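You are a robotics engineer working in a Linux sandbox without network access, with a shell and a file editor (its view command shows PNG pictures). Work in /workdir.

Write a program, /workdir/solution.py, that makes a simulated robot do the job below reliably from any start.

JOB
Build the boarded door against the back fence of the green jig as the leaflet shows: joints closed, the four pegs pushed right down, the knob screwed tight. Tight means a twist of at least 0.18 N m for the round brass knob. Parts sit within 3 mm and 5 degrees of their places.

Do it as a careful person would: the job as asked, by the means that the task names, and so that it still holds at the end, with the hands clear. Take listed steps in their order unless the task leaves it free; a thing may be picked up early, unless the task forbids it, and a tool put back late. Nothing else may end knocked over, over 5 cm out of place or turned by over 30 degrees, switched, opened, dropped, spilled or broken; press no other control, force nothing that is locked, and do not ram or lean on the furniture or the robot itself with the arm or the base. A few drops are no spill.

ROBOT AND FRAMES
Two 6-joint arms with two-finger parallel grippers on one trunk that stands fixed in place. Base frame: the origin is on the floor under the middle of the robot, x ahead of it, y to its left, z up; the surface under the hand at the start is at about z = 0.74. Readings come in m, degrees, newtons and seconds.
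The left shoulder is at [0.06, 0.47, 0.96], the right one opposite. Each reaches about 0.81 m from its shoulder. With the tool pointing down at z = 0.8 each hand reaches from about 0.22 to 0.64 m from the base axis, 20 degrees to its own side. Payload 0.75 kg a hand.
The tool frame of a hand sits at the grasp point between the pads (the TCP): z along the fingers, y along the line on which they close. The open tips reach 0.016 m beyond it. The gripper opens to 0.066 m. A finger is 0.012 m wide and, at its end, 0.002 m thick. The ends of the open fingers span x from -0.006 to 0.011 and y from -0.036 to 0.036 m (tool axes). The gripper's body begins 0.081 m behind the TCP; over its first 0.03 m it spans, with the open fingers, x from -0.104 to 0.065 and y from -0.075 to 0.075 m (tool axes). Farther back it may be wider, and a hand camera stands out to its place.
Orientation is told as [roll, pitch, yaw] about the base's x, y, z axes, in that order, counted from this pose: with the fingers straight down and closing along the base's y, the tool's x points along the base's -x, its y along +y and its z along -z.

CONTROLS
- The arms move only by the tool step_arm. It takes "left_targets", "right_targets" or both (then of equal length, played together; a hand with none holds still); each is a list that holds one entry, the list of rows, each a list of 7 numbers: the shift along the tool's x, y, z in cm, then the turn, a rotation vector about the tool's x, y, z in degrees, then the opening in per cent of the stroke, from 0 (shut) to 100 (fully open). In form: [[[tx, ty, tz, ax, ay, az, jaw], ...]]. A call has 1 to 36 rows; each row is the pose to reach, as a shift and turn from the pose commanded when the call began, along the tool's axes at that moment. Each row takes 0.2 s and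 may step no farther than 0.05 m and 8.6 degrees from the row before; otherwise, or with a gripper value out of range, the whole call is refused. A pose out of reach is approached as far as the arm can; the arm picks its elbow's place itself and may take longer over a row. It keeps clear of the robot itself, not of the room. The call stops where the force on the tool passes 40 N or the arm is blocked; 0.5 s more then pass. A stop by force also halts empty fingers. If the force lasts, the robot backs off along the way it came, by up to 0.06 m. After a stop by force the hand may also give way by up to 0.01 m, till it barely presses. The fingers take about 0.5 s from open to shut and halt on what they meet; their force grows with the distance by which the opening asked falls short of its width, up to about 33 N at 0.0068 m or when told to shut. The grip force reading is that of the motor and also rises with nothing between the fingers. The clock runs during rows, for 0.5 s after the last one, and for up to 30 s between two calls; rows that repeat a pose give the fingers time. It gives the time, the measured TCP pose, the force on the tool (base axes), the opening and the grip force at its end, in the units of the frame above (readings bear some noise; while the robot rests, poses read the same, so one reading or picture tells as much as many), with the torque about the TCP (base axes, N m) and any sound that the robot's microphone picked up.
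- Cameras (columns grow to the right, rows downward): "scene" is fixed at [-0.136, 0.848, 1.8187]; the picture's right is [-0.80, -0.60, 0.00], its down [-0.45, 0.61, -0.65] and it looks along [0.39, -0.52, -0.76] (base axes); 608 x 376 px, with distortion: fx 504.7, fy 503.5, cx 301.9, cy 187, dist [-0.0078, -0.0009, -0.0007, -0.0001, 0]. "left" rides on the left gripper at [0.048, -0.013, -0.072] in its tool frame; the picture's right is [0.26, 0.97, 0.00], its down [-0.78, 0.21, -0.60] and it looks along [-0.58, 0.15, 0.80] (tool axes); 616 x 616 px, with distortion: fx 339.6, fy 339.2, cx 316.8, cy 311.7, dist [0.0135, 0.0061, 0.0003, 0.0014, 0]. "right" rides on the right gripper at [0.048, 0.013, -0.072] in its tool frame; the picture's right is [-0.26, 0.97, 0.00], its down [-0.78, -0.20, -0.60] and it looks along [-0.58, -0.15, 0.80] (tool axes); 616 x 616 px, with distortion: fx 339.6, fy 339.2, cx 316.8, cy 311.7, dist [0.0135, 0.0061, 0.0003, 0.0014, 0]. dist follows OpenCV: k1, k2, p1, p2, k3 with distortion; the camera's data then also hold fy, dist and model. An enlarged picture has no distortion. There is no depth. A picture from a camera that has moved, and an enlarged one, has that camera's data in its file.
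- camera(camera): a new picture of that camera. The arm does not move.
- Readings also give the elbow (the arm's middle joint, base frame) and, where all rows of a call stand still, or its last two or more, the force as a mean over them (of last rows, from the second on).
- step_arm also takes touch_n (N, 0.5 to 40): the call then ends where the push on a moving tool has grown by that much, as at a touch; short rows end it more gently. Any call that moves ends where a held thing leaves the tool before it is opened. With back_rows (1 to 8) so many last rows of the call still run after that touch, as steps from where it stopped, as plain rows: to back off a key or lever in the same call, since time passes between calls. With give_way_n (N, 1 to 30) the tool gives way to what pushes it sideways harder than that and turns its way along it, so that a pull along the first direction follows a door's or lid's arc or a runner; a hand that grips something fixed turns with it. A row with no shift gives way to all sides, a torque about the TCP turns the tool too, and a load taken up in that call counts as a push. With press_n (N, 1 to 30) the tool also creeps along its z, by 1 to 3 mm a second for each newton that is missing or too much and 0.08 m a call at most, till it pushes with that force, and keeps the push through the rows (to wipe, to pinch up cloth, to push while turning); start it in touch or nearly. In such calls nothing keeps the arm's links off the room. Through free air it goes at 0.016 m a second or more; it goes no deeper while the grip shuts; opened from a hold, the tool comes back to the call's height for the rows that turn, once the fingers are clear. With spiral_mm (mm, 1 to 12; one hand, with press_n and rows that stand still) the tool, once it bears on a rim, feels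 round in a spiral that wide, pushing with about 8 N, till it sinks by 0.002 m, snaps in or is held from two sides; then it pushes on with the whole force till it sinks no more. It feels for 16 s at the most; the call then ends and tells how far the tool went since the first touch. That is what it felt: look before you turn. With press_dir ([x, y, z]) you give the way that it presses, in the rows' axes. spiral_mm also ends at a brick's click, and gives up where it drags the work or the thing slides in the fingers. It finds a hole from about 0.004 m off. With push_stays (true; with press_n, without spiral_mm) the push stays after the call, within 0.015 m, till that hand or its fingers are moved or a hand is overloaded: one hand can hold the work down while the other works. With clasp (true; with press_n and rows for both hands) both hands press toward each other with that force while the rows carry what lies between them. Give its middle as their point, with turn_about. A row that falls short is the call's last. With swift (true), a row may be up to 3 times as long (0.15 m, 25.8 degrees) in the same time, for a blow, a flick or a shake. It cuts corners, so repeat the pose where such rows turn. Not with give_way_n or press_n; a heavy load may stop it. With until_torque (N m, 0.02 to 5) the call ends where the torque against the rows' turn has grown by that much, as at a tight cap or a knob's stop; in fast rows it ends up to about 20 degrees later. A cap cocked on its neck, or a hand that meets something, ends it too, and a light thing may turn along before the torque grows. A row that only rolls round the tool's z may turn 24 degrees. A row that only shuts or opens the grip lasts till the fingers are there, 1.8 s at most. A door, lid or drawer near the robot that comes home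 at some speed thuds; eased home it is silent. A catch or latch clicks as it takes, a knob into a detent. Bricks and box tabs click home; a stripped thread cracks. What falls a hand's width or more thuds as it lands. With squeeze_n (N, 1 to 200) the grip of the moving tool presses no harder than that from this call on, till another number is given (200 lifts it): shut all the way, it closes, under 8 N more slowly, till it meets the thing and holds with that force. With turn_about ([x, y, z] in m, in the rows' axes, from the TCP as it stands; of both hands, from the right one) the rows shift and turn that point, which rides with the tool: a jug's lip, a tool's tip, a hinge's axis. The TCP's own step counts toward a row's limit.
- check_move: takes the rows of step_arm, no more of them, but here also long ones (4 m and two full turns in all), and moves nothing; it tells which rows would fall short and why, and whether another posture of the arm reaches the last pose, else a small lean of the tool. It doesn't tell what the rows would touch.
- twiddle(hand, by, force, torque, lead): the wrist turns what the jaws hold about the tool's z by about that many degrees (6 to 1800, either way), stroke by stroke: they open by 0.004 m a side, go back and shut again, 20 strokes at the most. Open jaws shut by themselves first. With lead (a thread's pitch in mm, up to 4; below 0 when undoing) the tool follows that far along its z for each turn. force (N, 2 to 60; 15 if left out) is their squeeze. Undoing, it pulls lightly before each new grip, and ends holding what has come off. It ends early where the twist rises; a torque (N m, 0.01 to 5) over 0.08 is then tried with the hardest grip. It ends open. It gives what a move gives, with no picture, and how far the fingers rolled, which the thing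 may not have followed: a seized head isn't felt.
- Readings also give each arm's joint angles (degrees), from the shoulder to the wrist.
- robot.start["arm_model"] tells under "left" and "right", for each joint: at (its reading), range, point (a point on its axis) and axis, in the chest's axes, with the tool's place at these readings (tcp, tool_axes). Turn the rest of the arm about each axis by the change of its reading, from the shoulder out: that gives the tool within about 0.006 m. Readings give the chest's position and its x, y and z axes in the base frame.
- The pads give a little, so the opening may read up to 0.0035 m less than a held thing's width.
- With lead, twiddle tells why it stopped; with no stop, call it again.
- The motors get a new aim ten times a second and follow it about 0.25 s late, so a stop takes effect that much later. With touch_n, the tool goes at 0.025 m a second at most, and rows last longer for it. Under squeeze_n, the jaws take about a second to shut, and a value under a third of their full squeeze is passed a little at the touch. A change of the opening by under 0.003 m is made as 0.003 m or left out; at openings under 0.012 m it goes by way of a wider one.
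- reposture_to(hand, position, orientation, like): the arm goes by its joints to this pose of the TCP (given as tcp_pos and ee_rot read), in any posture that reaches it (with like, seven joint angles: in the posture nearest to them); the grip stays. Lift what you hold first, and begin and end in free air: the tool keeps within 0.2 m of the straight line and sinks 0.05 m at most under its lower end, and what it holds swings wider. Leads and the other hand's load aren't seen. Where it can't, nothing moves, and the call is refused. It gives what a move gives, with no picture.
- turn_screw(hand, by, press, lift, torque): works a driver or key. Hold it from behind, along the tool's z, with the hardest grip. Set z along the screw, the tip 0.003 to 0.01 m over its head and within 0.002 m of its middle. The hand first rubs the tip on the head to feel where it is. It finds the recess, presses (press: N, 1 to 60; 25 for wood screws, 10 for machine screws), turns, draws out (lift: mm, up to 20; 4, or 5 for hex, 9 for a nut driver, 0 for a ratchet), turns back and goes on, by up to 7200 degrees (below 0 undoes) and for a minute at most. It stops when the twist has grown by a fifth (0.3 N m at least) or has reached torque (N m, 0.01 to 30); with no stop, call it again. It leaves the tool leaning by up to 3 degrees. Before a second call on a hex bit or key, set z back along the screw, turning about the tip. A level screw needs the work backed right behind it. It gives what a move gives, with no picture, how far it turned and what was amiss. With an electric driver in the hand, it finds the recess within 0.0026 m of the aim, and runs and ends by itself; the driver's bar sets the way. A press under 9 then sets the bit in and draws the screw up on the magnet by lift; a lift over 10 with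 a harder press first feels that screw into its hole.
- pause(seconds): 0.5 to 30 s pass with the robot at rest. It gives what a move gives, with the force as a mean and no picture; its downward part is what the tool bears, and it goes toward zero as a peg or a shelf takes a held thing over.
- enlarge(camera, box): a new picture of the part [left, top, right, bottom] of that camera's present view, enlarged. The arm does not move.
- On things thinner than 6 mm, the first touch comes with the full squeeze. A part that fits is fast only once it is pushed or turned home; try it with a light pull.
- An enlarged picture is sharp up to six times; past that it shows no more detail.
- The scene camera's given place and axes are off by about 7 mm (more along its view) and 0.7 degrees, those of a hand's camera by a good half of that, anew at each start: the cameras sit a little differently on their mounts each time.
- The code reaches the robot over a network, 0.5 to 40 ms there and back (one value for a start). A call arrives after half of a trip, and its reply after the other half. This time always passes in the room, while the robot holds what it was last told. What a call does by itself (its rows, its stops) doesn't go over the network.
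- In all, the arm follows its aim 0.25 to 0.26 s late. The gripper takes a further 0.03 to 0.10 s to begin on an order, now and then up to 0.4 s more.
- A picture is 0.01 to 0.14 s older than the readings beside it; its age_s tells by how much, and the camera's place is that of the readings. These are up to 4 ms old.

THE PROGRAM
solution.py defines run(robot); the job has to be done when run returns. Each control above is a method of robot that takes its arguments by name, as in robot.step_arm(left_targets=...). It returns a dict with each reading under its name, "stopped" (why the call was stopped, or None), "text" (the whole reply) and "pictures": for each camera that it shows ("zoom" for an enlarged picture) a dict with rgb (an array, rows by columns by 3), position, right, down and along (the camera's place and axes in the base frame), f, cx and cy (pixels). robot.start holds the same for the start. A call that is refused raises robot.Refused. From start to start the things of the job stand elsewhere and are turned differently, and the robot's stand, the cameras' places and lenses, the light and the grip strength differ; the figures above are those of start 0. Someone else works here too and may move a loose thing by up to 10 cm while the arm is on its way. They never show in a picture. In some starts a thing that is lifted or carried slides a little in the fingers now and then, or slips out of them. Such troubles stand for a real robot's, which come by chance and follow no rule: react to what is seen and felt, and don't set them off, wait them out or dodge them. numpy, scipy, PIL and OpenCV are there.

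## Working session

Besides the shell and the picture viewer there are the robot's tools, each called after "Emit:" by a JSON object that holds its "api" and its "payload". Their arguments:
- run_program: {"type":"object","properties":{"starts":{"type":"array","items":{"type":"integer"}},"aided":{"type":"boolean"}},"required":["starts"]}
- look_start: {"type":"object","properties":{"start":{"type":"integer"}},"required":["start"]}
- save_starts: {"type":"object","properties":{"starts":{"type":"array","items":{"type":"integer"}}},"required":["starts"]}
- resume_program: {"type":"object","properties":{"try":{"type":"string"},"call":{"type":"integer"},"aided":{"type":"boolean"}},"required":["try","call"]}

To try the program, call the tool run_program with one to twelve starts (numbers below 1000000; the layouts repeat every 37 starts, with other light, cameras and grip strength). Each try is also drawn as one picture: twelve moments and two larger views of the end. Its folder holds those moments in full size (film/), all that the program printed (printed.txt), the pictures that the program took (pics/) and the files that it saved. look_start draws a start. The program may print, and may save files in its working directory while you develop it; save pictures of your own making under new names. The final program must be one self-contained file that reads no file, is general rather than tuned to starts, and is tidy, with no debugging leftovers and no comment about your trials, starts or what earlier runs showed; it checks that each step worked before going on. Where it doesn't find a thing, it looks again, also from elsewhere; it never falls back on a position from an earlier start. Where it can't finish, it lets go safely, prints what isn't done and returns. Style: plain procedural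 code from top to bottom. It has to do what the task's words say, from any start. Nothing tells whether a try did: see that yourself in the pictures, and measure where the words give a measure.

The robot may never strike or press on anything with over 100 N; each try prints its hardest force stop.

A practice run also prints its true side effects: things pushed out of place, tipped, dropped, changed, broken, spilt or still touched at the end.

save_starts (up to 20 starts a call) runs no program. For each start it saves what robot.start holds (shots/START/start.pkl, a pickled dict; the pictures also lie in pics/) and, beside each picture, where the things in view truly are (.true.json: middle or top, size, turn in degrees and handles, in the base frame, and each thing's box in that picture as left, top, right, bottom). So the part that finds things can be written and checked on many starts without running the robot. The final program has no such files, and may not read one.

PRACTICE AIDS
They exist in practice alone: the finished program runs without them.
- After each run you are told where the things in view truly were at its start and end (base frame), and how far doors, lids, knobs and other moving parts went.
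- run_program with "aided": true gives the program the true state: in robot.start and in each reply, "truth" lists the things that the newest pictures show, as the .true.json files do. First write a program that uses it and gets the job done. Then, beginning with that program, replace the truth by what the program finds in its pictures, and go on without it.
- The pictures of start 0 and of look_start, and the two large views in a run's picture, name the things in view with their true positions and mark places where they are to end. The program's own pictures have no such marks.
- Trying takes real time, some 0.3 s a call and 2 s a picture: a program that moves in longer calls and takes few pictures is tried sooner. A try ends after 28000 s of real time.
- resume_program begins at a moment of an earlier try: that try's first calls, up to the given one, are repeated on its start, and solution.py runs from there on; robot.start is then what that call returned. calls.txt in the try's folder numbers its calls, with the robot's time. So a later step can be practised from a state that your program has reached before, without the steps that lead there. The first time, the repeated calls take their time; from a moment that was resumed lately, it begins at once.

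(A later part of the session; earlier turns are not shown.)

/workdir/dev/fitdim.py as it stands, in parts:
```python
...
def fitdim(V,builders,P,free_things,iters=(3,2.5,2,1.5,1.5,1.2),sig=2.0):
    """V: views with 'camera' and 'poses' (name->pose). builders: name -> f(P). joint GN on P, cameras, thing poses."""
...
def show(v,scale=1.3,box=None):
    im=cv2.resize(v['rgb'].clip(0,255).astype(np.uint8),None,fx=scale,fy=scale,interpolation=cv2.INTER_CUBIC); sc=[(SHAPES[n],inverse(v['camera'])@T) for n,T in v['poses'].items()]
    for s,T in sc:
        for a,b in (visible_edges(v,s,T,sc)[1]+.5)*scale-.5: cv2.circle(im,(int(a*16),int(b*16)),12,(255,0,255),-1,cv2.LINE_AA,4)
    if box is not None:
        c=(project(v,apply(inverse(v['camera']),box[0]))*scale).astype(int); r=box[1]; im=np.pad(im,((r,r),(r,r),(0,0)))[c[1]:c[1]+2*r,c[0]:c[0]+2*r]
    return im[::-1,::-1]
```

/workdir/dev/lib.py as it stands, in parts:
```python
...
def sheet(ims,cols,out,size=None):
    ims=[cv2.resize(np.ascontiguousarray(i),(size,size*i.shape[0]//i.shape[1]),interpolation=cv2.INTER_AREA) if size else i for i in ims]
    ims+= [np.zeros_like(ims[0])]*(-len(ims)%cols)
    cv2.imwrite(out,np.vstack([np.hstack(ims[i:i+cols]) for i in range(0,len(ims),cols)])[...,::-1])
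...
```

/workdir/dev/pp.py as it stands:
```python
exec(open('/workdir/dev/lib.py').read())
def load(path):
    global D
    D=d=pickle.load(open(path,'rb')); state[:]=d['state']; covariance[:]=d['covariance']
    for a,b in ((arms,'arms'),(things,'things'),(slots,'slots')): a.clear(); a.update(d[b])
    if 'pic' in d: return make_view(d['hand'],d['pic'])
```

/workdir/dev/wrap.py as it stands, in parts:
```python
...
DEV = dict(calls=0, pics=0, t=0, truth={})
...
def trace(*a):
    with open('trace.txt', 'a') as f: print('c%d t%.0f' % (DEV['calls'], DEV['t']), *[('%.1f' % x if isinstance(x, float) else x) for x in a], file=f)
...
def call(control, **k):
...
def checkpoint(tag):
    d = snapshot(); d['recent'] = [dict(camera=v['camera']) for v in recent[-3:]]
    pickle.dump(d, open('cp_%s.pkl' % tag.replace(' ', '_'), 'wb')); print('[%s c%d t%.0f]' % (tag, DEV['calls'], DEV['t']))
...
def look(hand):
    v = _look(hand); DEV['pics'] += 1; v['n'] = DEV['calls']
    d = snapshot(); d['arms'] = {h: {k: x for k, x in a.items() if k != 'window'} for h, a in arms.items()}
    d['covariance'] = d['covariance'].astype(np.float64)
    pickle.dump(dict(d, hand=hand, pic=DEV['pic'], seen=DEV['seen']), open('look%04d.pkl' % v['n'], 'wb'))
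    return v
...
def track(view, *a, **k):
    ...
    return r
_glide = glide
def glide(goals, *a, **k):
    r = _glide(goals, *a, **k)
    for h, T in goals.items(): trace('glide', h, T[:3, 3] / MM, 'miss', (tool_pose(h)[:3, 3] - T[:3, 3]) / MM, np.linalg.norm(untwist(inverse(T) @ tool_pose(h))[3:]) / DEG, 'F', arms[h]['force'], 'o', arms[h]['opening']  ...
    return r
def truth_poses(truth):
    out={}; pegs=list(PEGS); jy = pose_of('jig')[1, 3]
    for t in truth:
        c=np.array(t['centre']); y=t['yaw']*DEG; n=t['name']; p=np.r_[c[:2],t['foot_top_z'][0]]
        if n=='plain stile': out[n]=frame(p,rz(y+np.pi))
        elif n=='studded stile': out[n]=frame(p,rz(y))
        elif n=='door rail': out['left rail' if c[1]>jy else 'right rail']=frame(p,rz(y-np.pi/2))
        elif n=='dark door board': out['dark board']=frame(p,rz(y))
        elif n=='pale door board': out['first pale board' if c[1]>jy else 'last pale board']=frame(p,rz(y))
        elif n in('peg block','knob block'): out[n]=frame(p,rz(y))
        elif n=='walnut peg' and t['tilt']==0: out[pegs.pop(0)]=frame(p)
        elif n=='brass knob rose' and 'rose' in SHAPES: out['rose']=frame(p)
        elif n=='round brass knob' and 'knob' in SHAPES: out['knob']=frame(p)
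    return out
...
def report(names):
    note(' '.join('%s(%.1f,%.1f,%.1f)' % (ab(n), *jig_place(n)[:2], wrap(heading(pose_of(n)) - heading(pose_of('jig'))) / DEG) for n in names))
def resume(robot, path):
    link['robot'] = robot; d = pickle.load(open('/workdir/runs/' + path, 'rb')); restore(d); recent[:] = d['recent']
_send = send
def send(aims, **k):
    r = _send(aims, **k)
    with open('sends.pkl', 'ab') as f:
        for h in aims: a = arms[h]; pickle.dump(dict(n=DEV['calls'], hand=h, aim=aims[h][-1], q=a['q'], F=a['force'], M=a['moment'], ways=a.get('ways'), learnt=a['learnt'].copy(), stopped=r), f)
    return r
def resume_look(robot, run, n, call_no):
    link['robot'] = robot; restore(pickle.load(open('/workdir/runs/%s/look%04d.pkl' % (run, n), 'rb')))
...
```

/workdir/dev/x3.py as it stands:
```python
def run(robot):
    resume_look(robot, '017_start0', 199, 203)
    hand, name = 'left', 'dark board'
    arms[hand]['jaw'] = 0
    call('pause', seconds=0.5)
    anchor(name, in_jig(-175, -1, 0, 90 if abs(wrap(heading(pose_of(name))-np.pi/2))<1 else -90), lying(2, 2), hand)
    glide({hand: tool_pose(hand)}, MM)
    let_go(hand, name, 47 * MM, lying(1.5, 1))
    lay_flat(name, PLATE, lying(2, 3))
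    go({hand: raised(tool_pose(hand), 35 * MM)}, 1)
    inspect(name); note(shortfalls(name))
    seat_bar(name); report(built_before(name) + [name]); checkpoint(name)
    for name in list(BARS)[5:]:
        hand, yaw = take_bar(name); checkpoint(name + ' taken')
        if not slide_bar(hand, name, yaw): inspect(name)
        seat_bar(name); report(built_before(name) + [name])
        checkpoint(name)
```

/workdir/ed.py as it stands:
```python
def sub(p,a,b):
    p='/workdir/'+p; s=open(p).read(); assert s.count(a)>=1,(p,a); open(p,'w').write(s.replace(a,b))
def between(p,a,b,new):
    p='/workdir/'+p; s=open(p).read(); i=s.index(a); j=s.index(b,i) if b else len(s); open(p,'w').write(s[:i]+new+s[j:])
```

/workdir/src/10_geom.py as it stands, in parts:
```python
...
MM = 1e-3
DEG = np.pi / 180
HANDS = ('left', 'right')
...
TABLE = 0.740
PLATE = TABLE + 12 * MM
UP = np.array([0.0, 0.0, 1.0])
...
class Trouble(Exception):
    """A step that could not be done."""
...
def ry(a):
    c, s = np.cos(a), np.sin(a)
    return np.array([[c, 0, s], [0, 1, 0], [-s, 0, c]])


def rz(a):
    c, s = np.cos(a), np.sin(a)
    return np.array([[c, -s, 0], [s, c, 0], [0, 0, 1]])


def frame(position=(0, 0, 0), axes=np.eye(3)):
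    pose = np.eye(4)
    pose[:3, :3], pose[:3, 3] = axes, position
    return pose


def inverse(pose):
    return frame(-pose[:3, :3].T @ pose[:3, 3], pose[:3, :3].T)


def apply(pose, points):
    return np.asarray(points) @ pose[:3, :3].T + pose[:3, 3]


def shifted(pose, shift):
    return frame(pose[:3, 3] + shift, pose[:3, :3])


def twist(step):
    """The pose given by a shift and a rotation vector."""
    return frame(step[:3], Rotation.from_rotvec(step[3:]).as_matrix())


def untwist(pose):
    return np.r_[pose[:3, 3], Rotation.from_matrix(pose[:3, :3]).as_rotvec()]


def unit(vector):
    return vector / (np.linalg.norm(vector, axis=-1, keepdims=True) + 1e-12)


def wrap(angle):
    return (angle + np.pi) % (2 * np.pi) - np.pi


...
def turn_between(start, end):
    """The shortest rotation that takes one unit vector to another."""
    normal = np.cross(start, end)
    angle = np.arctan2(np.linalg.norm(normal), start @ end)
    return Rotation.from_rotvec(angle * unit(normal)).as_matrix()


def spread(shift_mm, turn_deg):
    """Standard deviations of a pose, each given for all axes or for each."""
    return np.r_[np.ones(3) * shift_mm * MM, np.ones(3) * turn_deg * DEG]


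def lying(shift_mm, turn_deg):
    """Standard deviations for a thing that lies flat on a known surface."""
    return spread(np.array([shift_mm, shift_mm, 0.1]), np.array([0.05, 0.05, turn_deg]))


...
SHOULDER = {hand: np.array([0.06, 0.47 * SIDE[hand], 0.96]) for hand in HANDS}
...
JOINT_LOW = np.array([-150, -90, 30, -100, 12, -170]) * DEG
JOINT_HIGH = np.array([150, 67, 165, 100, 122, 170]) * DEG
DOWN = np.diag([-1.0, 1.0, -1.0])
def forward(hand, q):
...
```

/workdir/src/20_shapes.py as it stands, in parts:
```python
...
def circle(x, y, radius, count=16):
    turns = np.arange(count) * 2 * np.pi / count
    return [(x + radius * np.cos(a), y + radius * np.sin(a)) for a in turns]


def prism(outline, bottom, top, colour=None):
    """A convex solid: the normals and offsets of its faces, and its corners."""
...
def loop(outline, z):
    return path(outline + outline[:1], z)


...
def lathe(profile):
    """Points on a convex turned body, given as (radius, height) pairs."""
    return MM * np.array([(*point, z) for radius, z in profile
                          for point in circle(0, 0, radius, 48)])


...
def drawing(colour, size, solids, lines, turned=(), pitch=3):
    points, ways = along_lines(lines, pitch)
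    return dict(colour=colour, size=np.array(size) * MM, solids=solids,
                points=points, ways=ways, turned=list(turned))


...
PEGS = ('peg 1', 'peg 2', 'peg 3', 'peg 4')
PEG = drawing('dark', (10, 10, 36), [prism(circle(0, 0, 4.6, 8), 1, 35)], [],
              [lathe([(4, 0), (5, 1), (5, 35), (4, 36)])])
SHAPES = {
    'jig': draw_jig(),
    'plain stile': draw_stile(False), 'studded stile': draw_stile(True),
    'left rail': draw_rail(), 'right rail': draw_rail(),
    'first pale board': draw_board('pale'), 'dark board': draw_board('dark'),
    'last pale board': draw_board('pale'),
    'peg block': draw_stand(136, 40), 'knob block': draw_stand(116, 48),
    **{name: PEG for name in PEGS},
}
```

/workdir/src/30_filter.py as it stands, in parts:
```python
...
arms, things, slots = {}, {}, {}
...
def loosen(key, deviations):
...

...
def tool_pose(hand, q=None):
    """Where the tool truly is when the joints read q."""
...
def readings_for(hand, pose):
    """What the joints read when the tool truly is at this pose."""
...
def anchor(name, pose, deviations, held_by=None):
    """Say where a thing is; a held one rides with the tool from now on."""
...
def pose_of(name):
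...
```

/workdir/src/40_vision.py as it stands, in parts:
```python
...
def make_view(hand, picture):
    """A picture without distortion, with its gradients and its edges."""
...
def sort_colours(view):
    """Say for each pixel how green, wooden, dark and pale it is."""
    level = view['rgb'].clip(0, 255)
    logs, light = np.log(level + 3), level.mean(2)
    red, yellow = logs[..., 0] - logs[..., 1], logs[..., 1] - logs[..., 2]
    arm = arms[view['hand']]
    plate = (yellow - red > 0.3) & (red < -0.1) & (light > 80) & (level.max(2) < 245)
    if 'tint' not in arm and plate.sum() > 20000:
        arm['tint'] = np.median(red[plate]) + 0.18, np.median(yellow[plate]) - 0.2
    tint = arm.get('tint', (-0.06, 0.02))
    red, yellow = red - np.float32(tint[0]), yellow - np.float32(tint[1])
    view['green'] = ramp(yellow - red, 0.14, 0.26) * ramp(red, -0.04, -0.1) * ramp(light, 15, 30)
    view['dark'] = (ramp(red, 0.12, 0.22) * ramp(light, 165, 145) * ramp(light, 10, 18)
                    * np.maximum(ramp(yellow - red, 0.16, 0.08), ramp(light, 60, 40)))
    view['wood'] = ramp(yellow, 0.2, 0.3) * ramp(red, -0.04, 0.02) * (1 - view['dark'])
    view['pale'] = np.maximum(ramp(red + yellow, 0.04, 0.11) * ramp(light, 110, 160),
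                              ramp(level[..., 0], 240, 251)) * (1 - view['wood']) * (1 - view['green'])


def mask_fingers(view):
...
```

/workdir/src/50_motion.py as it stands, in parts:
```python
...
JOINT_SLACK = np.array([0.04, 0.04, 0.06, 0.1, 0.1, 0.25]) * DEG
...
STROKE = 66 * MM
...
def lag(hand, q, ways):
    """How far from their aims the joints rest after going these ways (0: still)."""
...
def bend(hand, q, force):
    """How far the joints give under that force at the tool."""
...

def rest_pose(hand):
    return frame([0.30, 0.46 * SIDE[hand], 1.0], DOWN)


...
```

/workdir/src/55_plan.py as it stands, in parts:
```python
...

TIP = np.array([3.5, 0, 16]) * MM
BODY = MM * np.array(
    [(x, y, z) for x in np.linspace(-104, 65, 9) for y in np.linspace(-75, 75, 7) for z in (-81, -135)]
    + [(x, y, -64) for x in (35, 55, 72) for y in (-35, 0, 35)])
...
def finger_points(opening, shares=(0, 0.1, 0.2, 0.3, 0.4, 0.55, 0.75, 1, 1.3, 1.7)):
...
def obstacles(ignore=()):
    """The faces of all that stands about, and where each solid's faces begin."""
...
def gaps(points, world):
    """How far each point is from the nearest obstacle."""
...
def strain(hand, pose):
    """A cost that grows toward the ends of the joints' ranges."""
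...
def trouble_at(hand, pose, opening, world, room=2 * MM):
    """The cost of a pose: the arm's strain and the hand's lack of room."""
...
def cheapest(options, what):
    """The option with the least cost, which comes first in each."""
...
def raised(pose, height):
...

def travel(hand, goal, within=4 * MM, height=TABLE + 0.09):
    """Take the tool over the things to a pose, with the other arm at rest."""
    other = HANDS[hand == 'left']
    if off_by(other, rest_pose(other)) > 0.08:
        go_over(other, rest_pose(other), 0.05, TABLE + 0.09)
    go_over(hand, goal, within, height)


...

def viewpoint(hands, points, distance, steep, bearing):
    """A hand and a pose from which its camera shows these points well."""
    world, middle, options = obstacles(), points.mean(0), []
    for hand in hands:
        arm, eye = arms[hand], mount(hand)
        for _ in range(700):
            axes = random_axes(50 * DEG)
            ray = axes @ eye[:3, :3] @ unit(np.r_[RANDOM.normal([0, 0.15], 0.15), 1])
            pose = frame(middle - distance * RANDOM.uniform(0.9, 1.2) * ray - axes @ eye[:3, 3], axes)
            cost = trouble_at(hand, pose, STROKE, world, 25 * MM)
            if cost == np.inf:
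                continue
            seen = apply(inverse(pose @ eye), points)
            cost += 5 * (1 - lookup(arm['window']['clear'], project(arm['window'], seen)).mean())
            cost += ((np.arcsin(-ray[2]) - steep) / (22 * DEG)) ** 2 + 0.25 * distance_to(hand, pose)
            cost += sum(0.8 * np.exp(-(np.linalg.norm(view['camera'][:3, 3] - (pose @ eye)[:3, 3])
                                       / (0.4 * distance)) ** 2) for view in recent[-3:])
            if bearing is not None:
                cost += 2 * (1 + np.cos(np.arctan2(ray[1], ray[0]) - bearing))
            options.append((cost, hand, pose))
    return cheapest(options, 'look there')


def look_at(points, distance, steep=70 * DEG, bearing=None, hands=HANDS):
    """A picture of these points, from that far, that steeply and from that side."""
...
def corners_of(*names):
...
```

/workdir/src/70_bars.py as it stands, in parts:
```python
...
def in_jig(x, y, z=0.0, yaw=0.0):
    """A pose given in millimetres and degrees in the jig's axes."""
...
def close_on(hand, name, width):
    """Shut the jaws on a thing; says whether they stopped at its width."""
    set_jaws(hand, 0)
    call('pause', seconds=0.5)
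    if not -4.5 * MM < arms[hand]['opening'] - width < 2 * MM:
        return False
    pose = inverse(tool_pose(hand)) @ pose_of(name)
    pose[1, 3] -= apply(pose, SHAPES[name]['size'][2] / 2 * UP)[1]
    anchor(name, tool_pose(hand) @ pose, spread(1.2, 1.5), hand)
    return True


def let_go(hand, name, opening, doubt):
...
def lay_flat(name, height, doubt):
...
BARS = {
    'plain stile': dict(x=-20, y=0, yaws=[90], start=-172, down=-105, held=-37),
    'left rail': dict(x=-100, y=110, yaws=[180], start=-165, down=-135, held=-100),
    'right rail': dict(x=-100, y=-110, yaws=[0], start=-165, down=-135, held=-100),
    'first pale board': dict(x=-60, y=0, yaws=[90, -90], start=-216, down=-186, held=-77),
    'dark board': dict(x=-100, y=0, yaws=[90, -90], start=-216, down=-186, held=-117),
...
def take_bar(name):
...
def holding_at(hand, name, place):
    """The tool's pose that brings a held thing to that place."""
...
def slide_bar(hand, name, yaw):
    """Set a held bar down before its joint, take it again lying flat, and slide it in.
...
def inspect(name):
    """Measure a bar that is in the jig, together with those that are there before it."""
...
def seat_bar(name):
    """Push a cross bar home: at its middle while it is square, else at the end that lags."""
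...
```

View /tmp/s.png

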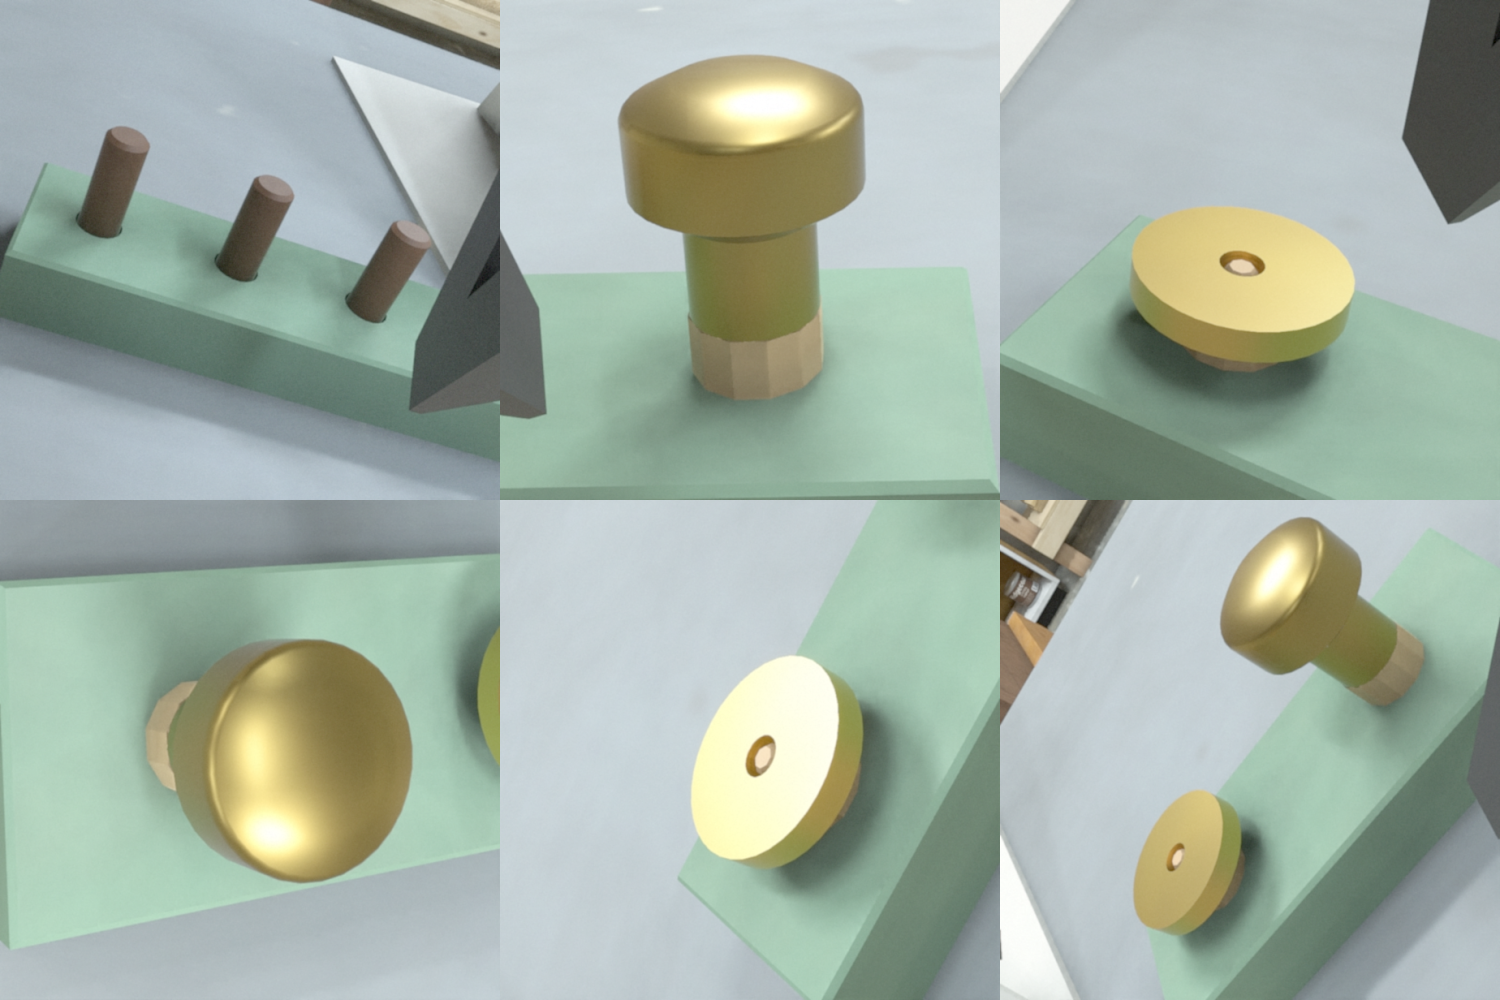

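```bash
cd /workdir && export OMP_NUM_THREADS=1 && cat > dev/j3.py <<'EOF'
exec(open('/workdir/dev/fitdim.py').read())
V=[]
def knob(P):
    return drawing('wood',(28,28,30),[prism(circle(0,0,P['rn']-.3),0,P['z0']),prism(circle(0,0,P['rh']-.3),P['z0'],P['z1'])],[],
        [lathe([(P['rn'],0),(P['rn'],P['z0'])]),lathe([(P['rh'],P['z0']),(P['rh'],P['z1']),(P['rh']-2,P['z1']+1.6),(8,P['z2']-1.1),(3,P['z2'])])])
def rose(P):
    return drawing('wood',(32,32,5),[prism(circle(0,0,P['rr']-.3),0,P['rt'])],loop(circle(0,0,P['hr']),P['rt']),[lathe([(P['rr'],0),(P['rr'],P['rt'])])],pitch=1.5)
P=dict(rn=8,rh=14,z0=15,z1=26,z2=30,rr=16,rt=5,hr=3.4)
SHAPES['knob']=knob(P); SHAPES['rose']=rose(P)
for i,n in enumerate((115,121,127,134,140)):
    v=load('runs/013_start0/look%04d.pkl'%n)
    anchor('knob',frame([.665,-.183,.766]),lying(1,0)); anchor('rose',frame([.677,-.125,.766]),lying(1,0))
    print(track(v,['knob block','knob','rose'],.4))
    v['poses']={n:pose_of(n) for n in ('knob block','knob','rose')}
    z=pickle.load(open('runs/013_start0/m%d.pkl'%(7+i),'rb')); zv=make_view('right',z); zv['clear'][:]=1; zv['clear'][:8]=zv['clear'][-8:]=0; zv['clear'][:,:8]=zv['clear'][:,-8:]=0
    u,_,w=np.linalg.svd(np.c_[D['pic']['right'],D['pic']['down'],D['pic']['along']]); u2,_,w2=np.linalg.svd(np.c_[z['right'],z['down'],z['along']])
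    zv['camera']=v['camera']@frame(axes=(u@w).T@(u2@w2)); zv['poses']=v['poses']; V.append(zv)
PS=V[-1]['poses']
for v in V: v['poses']=PS
P=fitdim(V,{'knob':knob,'rose':rose},P,{'knob':lying(1,0.01),'rose':lying(1,0.01),'knob block':lying(1,1)},iters=(14,10,8,6,4,3,3))
PS=V[0]['poses']; print([apply(inverse(PS['knob block']),PS[n][:3,3])*1e3 for n in ('knob','rose')])
sheet([show(v,1) for v in V],3,'/tmp/s.png',500)
EOF
python3 dev/j3.py
```

```text
['knob block', 'knob']
['knob block', 'knob', 'rose']
['knob block', 'knob', 'rose']
['knob block', 'knob', 'rose']
['knob block', 'knob', 'rose']
rn 8.01±0.02 rh 14.00±0.02 z0 17.06±0.05 z1 26.71±0.04 z2 30.00±2.00 rr 15.98±0.01 rt 5.10±0.03 hr 3.33±0.01 found 0.84
[array([30.01,  1.08, 26.16]), array([-30.14,   0.33,  26.53])]
```

View /tmp/s.png

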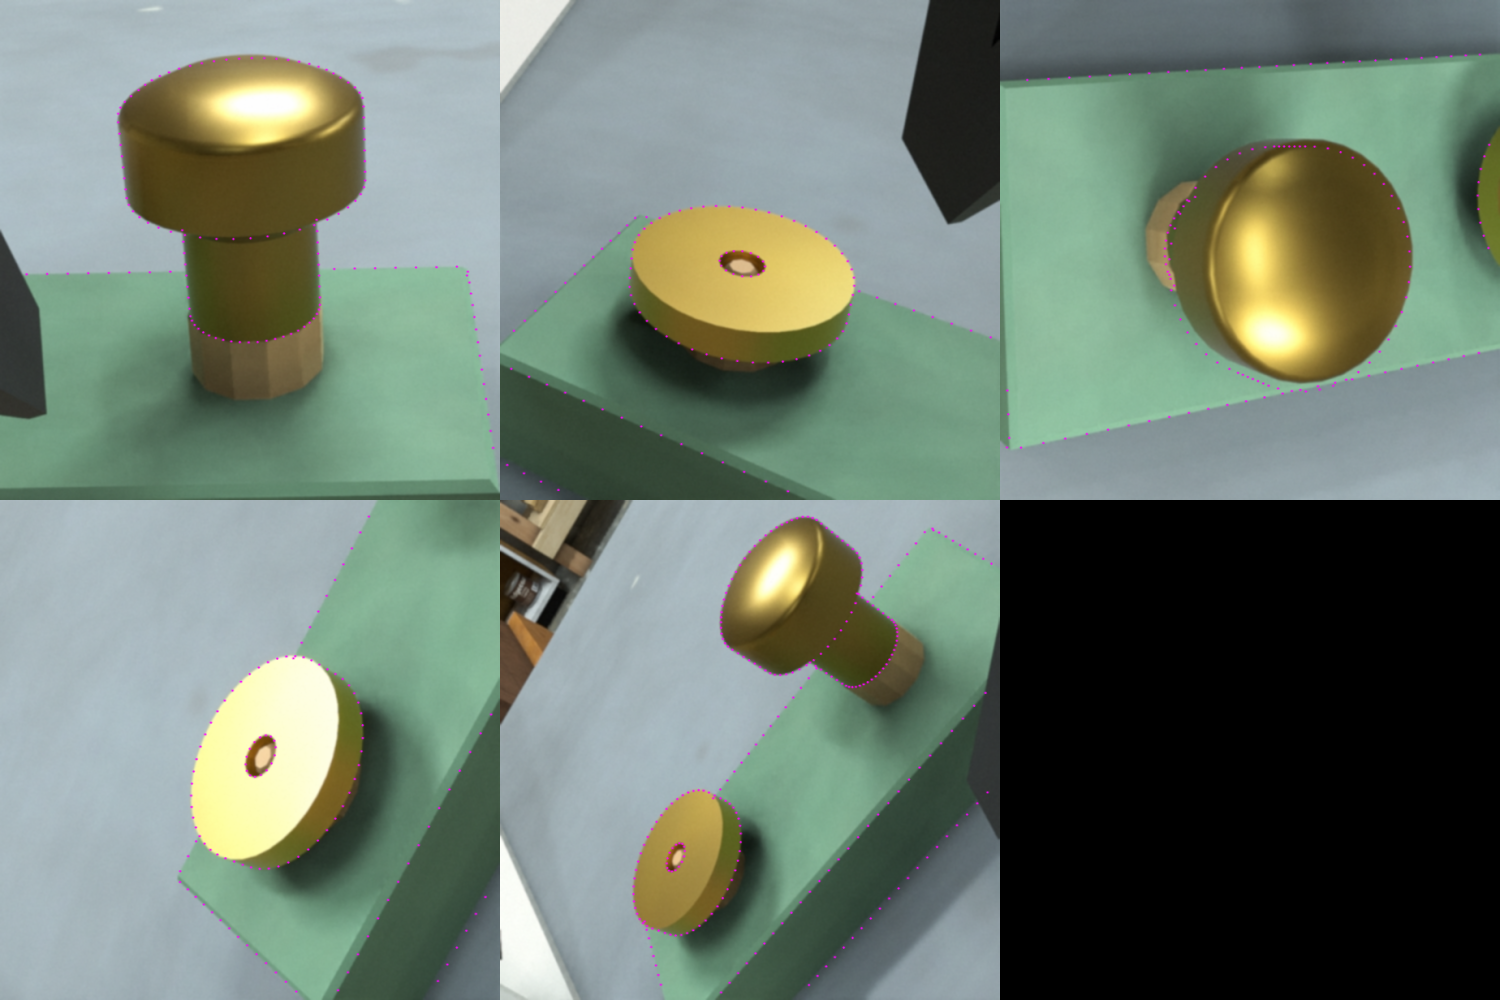

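```bash
cd /workdir && export OMP_NUM_THREADS=1 && cp -r src src_bak1 && python3 - <<'EOF'
from ed import *
import re
sub('src/20_shapes.py', """SHAPES = {
""", """ROSE = drawing('brass', (32, 32, 5), [prism(circle(0, 0, 15.7), 0, 5)], loop(circle(0, 0, 3.3), 5),
               [lathe([(16, 0), (16, 5)])], pitch=1.5)
KNOB = drawing('brass', (28, 28, 30),
               [prism(circle(0, 0, 7.7), 0, 17), prism(circle(0, 0, 13.7), 17, 26.7)], [],
               [lathe([(8, 0), (8, 17)]), lathe([(14, 17), (14, 26.7), (12, 28.3), (8, 29.2), (3, 30.2)])])
SHAPES = {
""")
sub('src/20_shapes.py', "    **{name: PEG for name in PEGS},", "    'rose': ROSE, 'knob': KNOB, **{name: PEG for name in PEGS},")
sub('src/40_vision.py', "* (1 - view['wood']) * (1 - view['green'])\n", "* (1 - view['wood']) * (1 - view['green'])\n    view['brass'] = np.maximum(view['wood'] + view['dark'], view['pale'])\n")
between('src/50_motion.py', "def send(", "def rest_pose", '''def send(hand, aims):
    """Play a list of joint aims."""
    arm = arms[hand]
    poses = [forward(hand, q) for q in [arm['aim']] + aims]
    rows = poses[:1]
    for start, end in zip(poses, poses[1:]):
        step = untwist(inverse(start) @ end)
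        count = 1 + int(max(np.linalg.norm(step[:3]) / 0.048, np.linalg.norm(step[3:]) / (8.3 * DEG)))
        rows += [start @ twist(step * k / count) for k in range(1, count + 1)]
    for first in range(0, len(rows) - 1, 20):
        steps = [untwist(inverse(rows[first]) @ pose) for pose in rows[first + 1:first + 21]]
        targets = [[*map(float, step / spread(10, 1)), float(100 * arm['jaw'] / STROKE)] for step in steps]
        stopped = call('step_arm', **{hand + '_targets': [targets]})['stopped']
        if stopped:
            arm['aim'] = arm['q']
            raise Trouble('the %s arm stopped: %s' % (hand, stopped))
    arm['aim'] = aims[-1]


def eased(length, pace):
    """Shares of a way of that length, in steps that start softly and end slowly."""
    steps = [min(0.7 * MM, length)]
    while sum(steps) < length:
        steps.insert(0, min(2.3 * steps[0], pace, 0.6 * (length - sum(steps)) + 0.3 * pace))
    return np.cumsum(steps) / sum(steps)


def way_to(hand, goal, pace, level=1.0, detour=lambda pose, share: pose):
    """Readings along a line to a true pose; at full level a held thing does not tip."""
    first, last, start, path = arms[hand]['q'], readings_for(hand, goal), tool_pose(hand), []
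    length = max(np.linalg.norm(goal[:3, 3] - start[:3, 3]), 0.25 * np.abs(last - first).max())
    for share in eased(length + 1e-6, pace):
        q = first + share * (last - first)
        axes, between = tool_pose(hand, q)[:3, :3], start + share * (goal - start)
        upright = unit(axes @ between[2, :3])
        axes = turn_between(upright, unit(upright + level * (UP - upright))) @ axes
        path.append(q + wrap(readings_for(hand, detour(frame(between[:3, 3], axes), share)) - q))
    return path


def follow(hand, path, force=np.zeros(3)):
    """Lead the joints along a path of readings, allowing for their lag and a load."""
    arm, aims = arms[hand], []
    arm['ways'], turned_at = np.zeros(6), arm['q']
    for i, q in enumerate(path):
        going = np.abs(q - turned_at) > JOINT_SLACK
        arm['ways'] = np.where(going, np.sign(q - turned_at), arm['ways'])
        turned_at = np.where(going, q, turned_at)
        aims.append(q - lag(hand, q, arm['ways'])
                    + bend(hand, q, force) * min(1, (i + 1) / min(3, len(path))))
    send(hand, aims)


def glide(hand, goal, pace, force=np.zeros(3)):
    """Move the tool in a straight line, ready to push with that force."""
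    follow(hand, way_to(hand, goal, pace), force)


def learn(hand):
    """Improve the sag and friction of those joints that have just moved freely."""
    arm = arms[hand]
    miss = (arm['q'] - arm['aim'] - lag(hand, arm['q'], arm['ways'])).clip(-DEG, DEG)
    arm['learnt'] += [0.3 * miss * arm['ways'] ** 2, -0.12 * miss * arm['ways']]


def off_by(hand, pose):
    """How far the tool is from a pose, a degree counting as a millimetre."""
    miss = untwist(inverse(pose) @ tool_pose(hand))
    return max(np.linalg.norm(miss[:3]), np.linalg.norm(miss[3:]) / DEG * MM)


def go(hand, goal, within=1.0, pace=35 * MM):
    """Move the tool through free air until it is that near a pose."""
    for _ in range(6):
        glide(hand, goal, pace)
        learn(hand)
        if off_by(hand, goal) < within:
            break


def set_jaws(hand, opening):
    if abs(opening - arms[hand]['jaw']) > 0.5 * MM:
        arms[hand]['jaw'] = opening
        send(hand, [arms[hand]['aim']] * 2)


''')
between('src/55_plan.py', "def travel(", "def viewpoint", '''def held_by(hand):
    return [name for name in things if things[name]['held_by'] == hand]


def points_on(hand):
    """Points on a hand and on what it holds, in the tool's axes."""
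    points = [finger_points(arms[hand]['opening'], (0, 0.5, 1)), BODY]
    for name in held_by(hand):
        box = [(x, y, z) for x in (-0.5, 0, 0.5) for y in (-0.5, 0.5) for z in (0, 1)]
        points.append(apply(inverse(tool_pose(hand)) @ pose_of(name), box * SHAPES[name]['size']))
    return np.vstack(points)


def cruise(hand, goal):
    """Take the tool up and over the things, until it is above a pose."""
    points, world = points_on(hand), obstacles()

    def lifted(pose):
        return raised(pose, max(0, CRUISING - apply(pose, points)[:, 2].min()))

    if off_by(hand, lifted(tool_pose(hand))) > 5 * MM:
        go(hand, lifted(tool_pose(hand)))
    options = []
    for level, bow in ((1, 0), (1, 0.04), (1, 0.1), (0.6, 0), (0.6, 0.05), (0, 0), (0, 0.06)):
        inward = bow * unit((SHOULDER[hand] - goal[:3, 3]) * [1, 1, 0])
        path = way_to(hand, lifted(goal), 35 * MM, level,
                      lambda pose, share: lifted(shifted(pose, np.sin(np.pi * share) * inward)))
        beyond = max(np.max([JOINT_LOW - path, path - JOINT_HIGH]) - 3 * DEG, 0)
        gap = min(gaps(apply(tool_pose(hand, q), points), world).min() for q in path)
        options.append((beyond / DEG + 0.3 * max(0, 12 * MM - gap) / MM + 2 * (1 - level) + 5 * bow, path))
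        if options[-1][0] < 0.6:
            break
    note('cruise', [round(o[0], 1) for o in options]) if len(options) > 1 else None
    follow(hand, min(options, key=lambda option: option[0])[1])
    learn(hand)


def travel(hand, goal, within=4 * MM):
    """Take the tool to a pose, with the other arm at rest."""
    other = HANDS[hand == 'left']
    if off_by(other, rest_pose(other)) > 0.08:
        cruise(other, rest_pose(other))
    if off_by(hand, goal) > 0.02:
        cruise(hand, goal)
    if off_by(hand, goal) > within:
        go(hand, goal, within)


''')
sub('src/55_plan.py', "TIP = np.array", "CRUISING = TABLE + 64 * MM\nTIP = np.array")
s=open('src/70_bars.py').read()
s=re.sub(r"(go|glide)\(\{hand: (.*)\}, ", r"\1(hand, \2, ", s)
s=s.replace(", 1)\n    go(hand, raised",")\n    go(hand, raised").replace("35 * MM), 1)","35 * MM))").replace("30 * MM), 1)","30 * MM))")
open('src/70_bars.py','w').write(s)
between('dev/wrap.py', "_glide = glide", "def truth_poses", '''_glide = glide
def glide(h, T, *a, **k):
    _glide(h, T, *a, **k)
    trace('glide', h, T[:3, 3] / MM, 'miss', (tool_pose(h)[:3, 3] - T[:3, 3]) / MM, np.linalg.norm(untwist(inverse(T) @ tool_pose(h))[3:]) / DEG, 'F', arms[h]['force'], 'o', arms[h]['opening'] / MM)
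''')
between('dev/wrap.py', "_send = send", None, '''_send = send
def send(h, aims):
    try: _send(h, aims)
    finally:
        with open('sends.pkl', 'ab') as f:
            a = arms[h]; pickle.dump(dict(n=DEV['calls'], hand=h, aim=aims[-1], q=a['q'], F=a['force'], M=a['moment'], ways=a.get('ways'), learnt=a['learnt'].copy()), f)
''')
EOF
grep -n "go(\|glide(" src/70_bars.py
cat > src/80_round.py <<'EOF'
# ------------------------------------------------- the pegs, the rose, the knob
# For each kind: the height at which the pads take it, how far the tips may go
# past that point, and how wide the jaws open for it.

ROUND = {
    'peg': dict(height=28, overlaps=[4, 1], opening=26),
    'rose': dict(height=2.5, overlaps=[3], opening=50),
    'knob': dict(height=21, overlaps=[9], opening=46),
}
HOLES = [('plain stile', 110), ('studded stile', -110), ('studded stile', 110), ('plain stile', -110)]
SPINS = [frame(axes=rz(angle * DEG)) for angle in range(0, 360, 15)]


def kind_of(name):
    return ROUND[name.split()[0]]


def round_grips(name):
    """Grips on a round thing, with their costs and leans; the knob sits on the tool's axis."""
    kind, grips = kind_of(name), []
    for lean in (0, 4, *range(-50, 51, 10), -55, 55):
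        for overlap in kind['overlaps']:
            axes = ry(-lean * DEG) @ DOWN
            pad = TIP * [name != 'knob' or abs(lean) > 5, 0, 1] - overlap * MM * UP
            grips.append(((lean / 30) ** 2 + 0.5 * (kind['overlaps'][0] - overlap) + 0.3 * (lean < 0),
                          lean, frame(kind['height'] * MM * UP - axes @ pad, axes)))
    return grips


def best_spin(hand, name, place, grip, world):
    """The cost and the pose of the best way round to hold a round thing at a place."""
    opening = kind_of(name)['opening'] * MM
    poses = sorted((place @ spin @ grip for spin in SPINS), key=lambda pose: strain(hand, pose))
    return min(((trouble_at(hand, pose, opening, world), pose) for pose in poses[:12]),
               key=lambda option: option[0])


def plan_round(name, place, most_lean):
    """The hand and tool pose to take a thing with, and a stand if it must go by one."""
    world, pose = obstacles([name]), pose_of(name)
    choices = [(hand, *grip) for hand in HANDS for grip in round_grips(name)]
    extra = np.array([cost for _, cost, _, _ in choices])

    def costs_at(where):
        return np.array([best_spin(hand, name, where, grip, world)[0] for hand, _, _, grip in choices])

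    take = costs_at(pose) + extra
    put = costs_at(place) + [0 if abs(lean) <= most_lean else np.inf for _, _, lean, _ in choices]
    options = [((take + put).min(), (take + put).argmin(), None)]
    for stand in [in_jig(-234, y) for y in (-70, 0, 70)] if options[0][0] > 3 else []:
        there = costs_at(stand)
        options.append(((take + there).min() + (there + put + extra).min() + 1,
                        (take + there).argmin(), stand))
    note('plan', name, [(round(o[0], 1), *choices[o[1]][0:3:2]) for o in options])
    choice, stand = cheapest(options, 'move the ' + name)
    hand, _, _, grip = choices[choice]
    return hand, best_spin(hand, name, pose, grip, world)[1], stand


def take_round(hand, name, tool):
    grip = inverse(pose_of(name)) @ tool
    back = np.r_[0, 0, -1.0]

    def above(distance):
        pose = pose_of(name) @ grip
        return shifted(pose, distance * MM * unit(pose[:3, :3] @ back + UP))

    travel(hand, above(35))
    set_jaws(hand, (kind_of(name)['opening'] + 14) * MM)
    view = look(hand)
    loosen(name, lying(1.5, 0))
    track(view, [other for other in things if other != name])
    if not track(view, [name]):
        raise Trouble('the %s is not there' % name)
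    set_jaws(hand, kind_of(name)['opening'] * MM)
    go(hand, above(16), 1.2 * MM)
    go(hand, above(0), 1 * MM, 8 * MM)
    if not close_on(hand, name, SHAPES[name]['size'][1]):
        raise Trouble('missed the ' + name)
    glide(hand, raised(tool_pose(hand), 22 * MM), 6 * MM)


def carrying(hand, name, point):
    """The tool's pose that brings a held thing upright, with its foot at that point."""
    pose = pose_of(name)
    return holding_at(hand, name, frame(point, turn_between(pose[:3, 2], UP) @ pose[:3, :3]))


def bring_over(hand, name, target, near):
    """Hold a round thing just over the point that target() gives, checked by eye."""
    grip = inverse(pose_of(name)) @ tool_pose(hand)
    tool = best_spin(hand, name, frame(target()), grip, obstacles())[1]
    travel(hand, raised(tool, 14 * MM), 2 * MM)
    for height in (7, 2.5):
        view = look(hand)
        track(view, near)
        if not track(view, [name]):
            raise Trouble('the %s is not seen in the hand' % name)
        note('over', name, (pose_of(name)[:3, 3] - target()) / MM, np.arccos(pose_of(name)[2, 2]) / DEG)
        go(hand, carrying(hand, name, target() + height * MM * UP), (0.2 + height / 9) * MM, 4 * MM)


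def stand_up(hand, name, stand):
    """Stand a thing on the jig's plate, to take it afresh."""
    bring_over(hand, name, lambda: stand[:3, 3], ['jig', 'studded stile'])
    glide(hand, carrying(hand, name, stand[:3, 3] - 0.7 * MM * UP), 1.5 * MM)
    let_go(hand, name, kind_of(name)['opening'] * MM, lying(1.5, 0))
    lay_flat(name, PLATE, lying(1.5, 0))
    go(hand, raised(tool_pose(hand), 25 * MM), pace=10 * MM)


def fetch(name, place, most_lean=60):
    """Get a round thing into a hand that can bring it to its place."""
    for _ in range(3):
        hand, tool, stand = plan_round(name, place, most_lean)
        take_round(hand, name, tool)
        if stand is None:
            return hand
        stand_up(hand, name, stand)
    raise Trouble('no good grip on the ' + name)


def lower_in(hand, name, mouth, near, depth, enough):
    """Lower a held thing that deep past the mouth of its seat, until it has entered."""
    bring_over(hand, name, mouth, near)
    for aside in ((0, 0), (0, 0), (1.2, 0), (-1.2, 0), (0, 1.2), (0, -1.2)):
        if any(aside):
            go(hand, carrying(hand, name, mouth() + np.r_[aside, 2.5] * MM), 0.5 * MM, 4 * MM)
        note('  at', (pose_of(name)[:3, 3] - mouth()) / MM)
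        glide(hand, carrying(hand, name, mouth() + np.r_[aside, -depth] * MM), 2 * MM)
        note('  in', (pose_of(name)[:3, 3] - mouth()) / MM, arms[hand]['force'])
        if pose_of(name)[2, 3] < mouth()[2] - enough * MM:
            return
        glide(hand, carrying(hand, name, mouth() + 8 * MM * UP), 4 * MM)
        bring_over(hand, name, mouth, near)
    raise Trouble('the %s does not go in' % name)


def fit_peg(name):
    stile, along = HOLES[PEGS.index(name)]

    def mouth():
        return apply(pose_of(stile), np.array([along, 5, 20]) * MM)

    hand = fetch(name, frame(mouth() - 20 * MM * UP))
    lower_in(hand, name, mouth, ['jig', *BARS], 6, 3)
    for force in (2, 10, 18):
        foot = pose_of(name)[:3, 3]
        glide(hand, carrying(hand, name, np.r_[foot[:2], PLATE - 0.5 * MM]), 3 * MM, -force * UP)
        note('  down', (pose_of(name)[:3, 3] - mouth()) / MM, arms[hand]['force'], arms[hand]['opening'] / MM)
    glide(hand, tool_pose(hand), MM)
    let_go(hand, name, 26 * MM, lying(1, 0))
    anchor(name, frame(mouth() - 20 * MM * UP), spread(np.array([0.3, 0.3, 3]), 0.3))
    go(hand, raised(tool_pose(hand), 25 * MM), pace=10 * MM)


def stud_tip():
    return apply(pose_of('studded stile'), 35 * MM * UP)


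def fit_rose(name):
    hand = fetch(name, frame(stud_tip() - 10 * MM * UP))
    lower_in(hand, name, stud_tip, ['jig', *BARS], 6, 3)
    glide(hand, carrying(hand, name, stud_tip() - 11 * MM * UP), 2 * MM)
    note('  down', (pose_of(name)[:3, 3] - stud_tip()) / MM, arms[hand]['force'])
    let_go(hand, name, 50 * MM, lying(1, 0))
    anchor(name, frame(stud_tip() - 15 * MM * UP), spread(np.array([0.3, 0.3, 2]), 0.3))
    go(hand, raised(tool_pose(hand), 25 * MM), pace=10 * MM)
EOF
python3 - <<'EOF'
from ed import *
sub('src/70_bars.py', """    pose[1, 3] -= apply(pose, SHAPES[name]['size'][2] / 2 * UP)[1]
""", """    pose[1, 3] -= apply(pose, SHAPES[name]['size'][2] * 0.7 * UP)[1]
""")
open('dev/x3.py','w').write('''def run(robot):
    resume(robot, '019_start0/cp_last_pale_board.pkl')
    name = 'studded stile'
    anchor(name, frame([.412, -.11, TABLE], rz(-9 * DEG)), lying(1.5, 1))
    anchor('knob', frame([.665, -.183, .766]), lying(1.5, 0)); anchor('rose', frame([.677, -.125, .766]), lying(1.5, 0))
    hand, yaw = take_bar(name)
    if not slide_bar(hand, name, yaw): inspect(name)
    seat_bar(name); report(BARS); checkpoint(name)
    for name in PEGS:
        fit_peg(name); checkpoint(name)
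    fit_rose('rose'); checkpoint('rose')
    track(look_at(corners_of(*BARS), .26), list(things))
''')
EOF
./mk x3; cat > /tmp/a.py <<'EOF'
exec(open('/workdir/dev/pp.py').read())
note=print
load('runs/019_start0/cp_last_pale_board.pkl')
anchor('studded stile', in_jig(-180,0,0,-90), lying(1,1))
anchor('knob', frame([.665, -.183, .766]), lying(1.5, 0)); anchor('rose', frame([.677, -.125, .766]), lying(1.5, 0))
for n,(st,al) in zip(PEGS,HOLES):
    t=time.time(); r=plan_round(n,frame(apply(pose_of(st),np.array([al,5,0])*MM)),60); print(r[0],readings_for(*r[:2])/DEG,time.time()-t)
print(plan_round('rose',frame(stud_tip()),60)[0]); print(plan_round('knob',frame(stud_tip()),5)[0])
EOF
python3 /tmp/a.py
```

```text
50:def let_go(hand, name, opening, doubt):
103:    go(hand, raised(pose_of(name) @ grip, 20 * MM), 1.2 * MM)
104:    go(hand, pose_of(name) @ grip, 2 * MM, 12 * MM)
131:    go(hand, at(bar['start'], bias, z=4), 1.2 * MM)
132:    glide(hand, at(bar['down'], bias, z=3), 8 * MM)
133:    glide(hand, at(bar['down'], bias, z=0.5), 3 * MM)
134:    let_go(hand, name, 46 * MM, lying(1.5, 1))
147:        glide(hand, at(aim, aside + bias * entering, skew=skew), 5 * MM, AHEAD)
151:        glide(hand, at(jig_place(name)[0] + 2), 1 * MM, 10 * AHEAD)
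154:        glide(hand, at(jig_place(name)[0], np.sign(bar['y']) * 2), 1 * MM)
155:    let_go(hand, name, 47 * MM, lying(1.5, 1))
157:    go(hand, raised(tool_pose(hand), 35 * MM))
181:    go(hand, behind, 2 * MM, 12 * MM)
182:    glide(hand, shifted(home, 1.5 * MM * AHEAD), 6 * MM, AHEAD)
186:        glide(hand, shifted(home, (3 * MM - short) * AHEAD), MM, squeeze * AHEAD)
189:    go(hand, shifted(tool_pose(hand), -8 * MM * AHEAD))
190:    go(hand, raised(tool_pose(hand), 30 * MM))
plan peg 1 [(np.float64(0.5), 'left', 10)]
left [ 0.45 49.56 65.73  1.81 53.32 -0.68] 0.3910059928894043
plan peg 2 [(np.float64(0.3), 'left', 10)]
left [-3.2  49.42 66.03  2.65 53.18 -4.91] 0.4025139808654785
plan peg 3 [(np.float64(0.8), 'left', 20)]
left [-10.96  46.57  73.72  20.36  44.34 -53.65] 0.4445343017578125
plan peg 4 [(np.float64(3.2), 'left', 40), (np.float64(3.3), 'left', 20), (np.float64(3.4), 'left', 0), (np.float64(4.0), 'left', 0)]
left [  2.    47.99  78.89 -50.78  44.65  96.6 ] 1.10664963722229
plan rose [(np.float64(15.9), 'right', 50), (np.float64(21.1), 'right', 50), (np.float64(21.6), 'right', 50), (np.float64(21.8), 'right', 50)]
right
plan knob [(np.float64(inf), 'left', 0), (np.float64(7.9), 'right', 40), (np.float64(7.9), 'right', 40), (np.float64(8.3), 'right', 40)]
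right
```

```bash
cd /workdir && export OMP_NUM_THREADS=1 && python3 - <<'EOF'
import json,glob,pickle,numpy as np
J={0:(595,75),1:(595,-25),18:(595,-25),2:(545,-25),13:(545,-25),19:(545,-25),3:(545,125),5:(545,125),6:(545,-75),7:(595,75),10:(645,25),16:(645,25),11:(495,75)}
for k in range(20):
    T={}
    for f in glob.glob(f'shots/{k}/pics/*.true.json')+glob.glob(f'shots/{k}/*.true.json'):
        d=json.load(open(f))
        for t in (d if isinstance(d,list) else d.get('things',d)): T[(t['name'],tuple(t['centre']))]=t
    try:
        d=pickle.load(open(f'runs/006_start{k}/log.pkl','rb'))
        for e in d['log']:
            for t in e.get('truth') or []: T[(t['name'],tuple(t['centre']))]=t
    except Exception as e: pass
    o=np.array(J.get(k,(0,0)))
    print(k,o,' | '.join('%s %s %d%s'%(t['name'][:8],(np.array(t['centre'][:2])*1e3-o).round().astype(int),t['yaw'],(' '+str(t['size'])+str(t['foot_top_z'])+str(t['tilt']) if t['name']=='leaflet' and k<2 else '')) for t in sorted(T.values(),key=lambda t:t['name']) if t['name'] in('leaflet','knob block','peg block')), [ (np.array(t['centre'])*1e3-[*o,0]).round().astype(int).tolist() for t in T.values() if 'knob' in t['name'] and 'block' not in t['name']])
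EOF
```

```text
0 [595  75] knob blo [  76 -229] -101 [[82, -200, 768], [70, -258, 781]]
1 [595 -25] knob blo [   6 -360] -96 [[10, -330, 768], [3, -389, 781]]
2 [545 -25] knob blo [  52 -354] -101 [[57, -325, 768], [46, -384, 781]]
3 [545 125] knob blo [  17 -355] -84 [[14, -325, 768], [20, -385, 781]]
4 [0 0] knob blo [ 652 -236] -120 [[667, -210, 768], [637, -262, 781]]
5 [545 125] knob blo [   3 -356] -80 | leaflet [166 -71] -92 | peg bloc [ -7 346] -94 [[-2, -326, 768], [8, -386, 781]]
6 [545 -75] knob blo [  35 -361] -96 | leaflet [193 -65] -94 | peg bloc [ 21 354] -81 [[38, -331, 768], [32, -391, 781]]
7 [595  75] knob blo [  -6 -326] -82 [[-10, -296, 768], [-2, -356, 781]]
8 [0 0] knob blo [ 591 -330] -119 [[606, -304, 768], [577, -356, 781]]
9 [0 0] knob blo [ 686 -296] -108 [[695, -268, 768], [677, -325, 781]]
10 [645  25] knob blo [  13 -340] -80 [[7, -311, 768], [18, -370, 781]]
11 [495  75] knob blo [  45 -329] -71 | leaflet [219 -34] -84 [[35, -300, 768], [55, -357, 781]]
12 [0 0]  [[686, -248, 768], [671, -306, 781]]
13 [545 -25] knob blo [ -21 -381] -85 | leaflet [177 -64] -94 | peg bloc [ 66 336] -65 [[-23, -351, 768], [-18, -411, 781]]
14 [0 0]  [[704, -319, 768], [685, -376, 781]]
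15 [0 0] knob blo [ 640 -308] -91 [[640, -278, 768], [639, -338, 781]]
16 [645  25] knob blo [  79 -317] -102 [[85, -288, 768], [73, -347, 781]]
17 [0 0] knob blo [ 624 -338] -94 | peg bloc [581 312] -94 [[626, -308, 768], [622, -368, 781]]
18 [595 -25] knob blo [  19 -280] -68 [[8, -252, 768], [31, -307, 781]]
19 [545 -25] knob blo [   6 -352] -67 | leaflet [166 -25] -84 [[-5, -324, 768], [18, -379, 781]]
```

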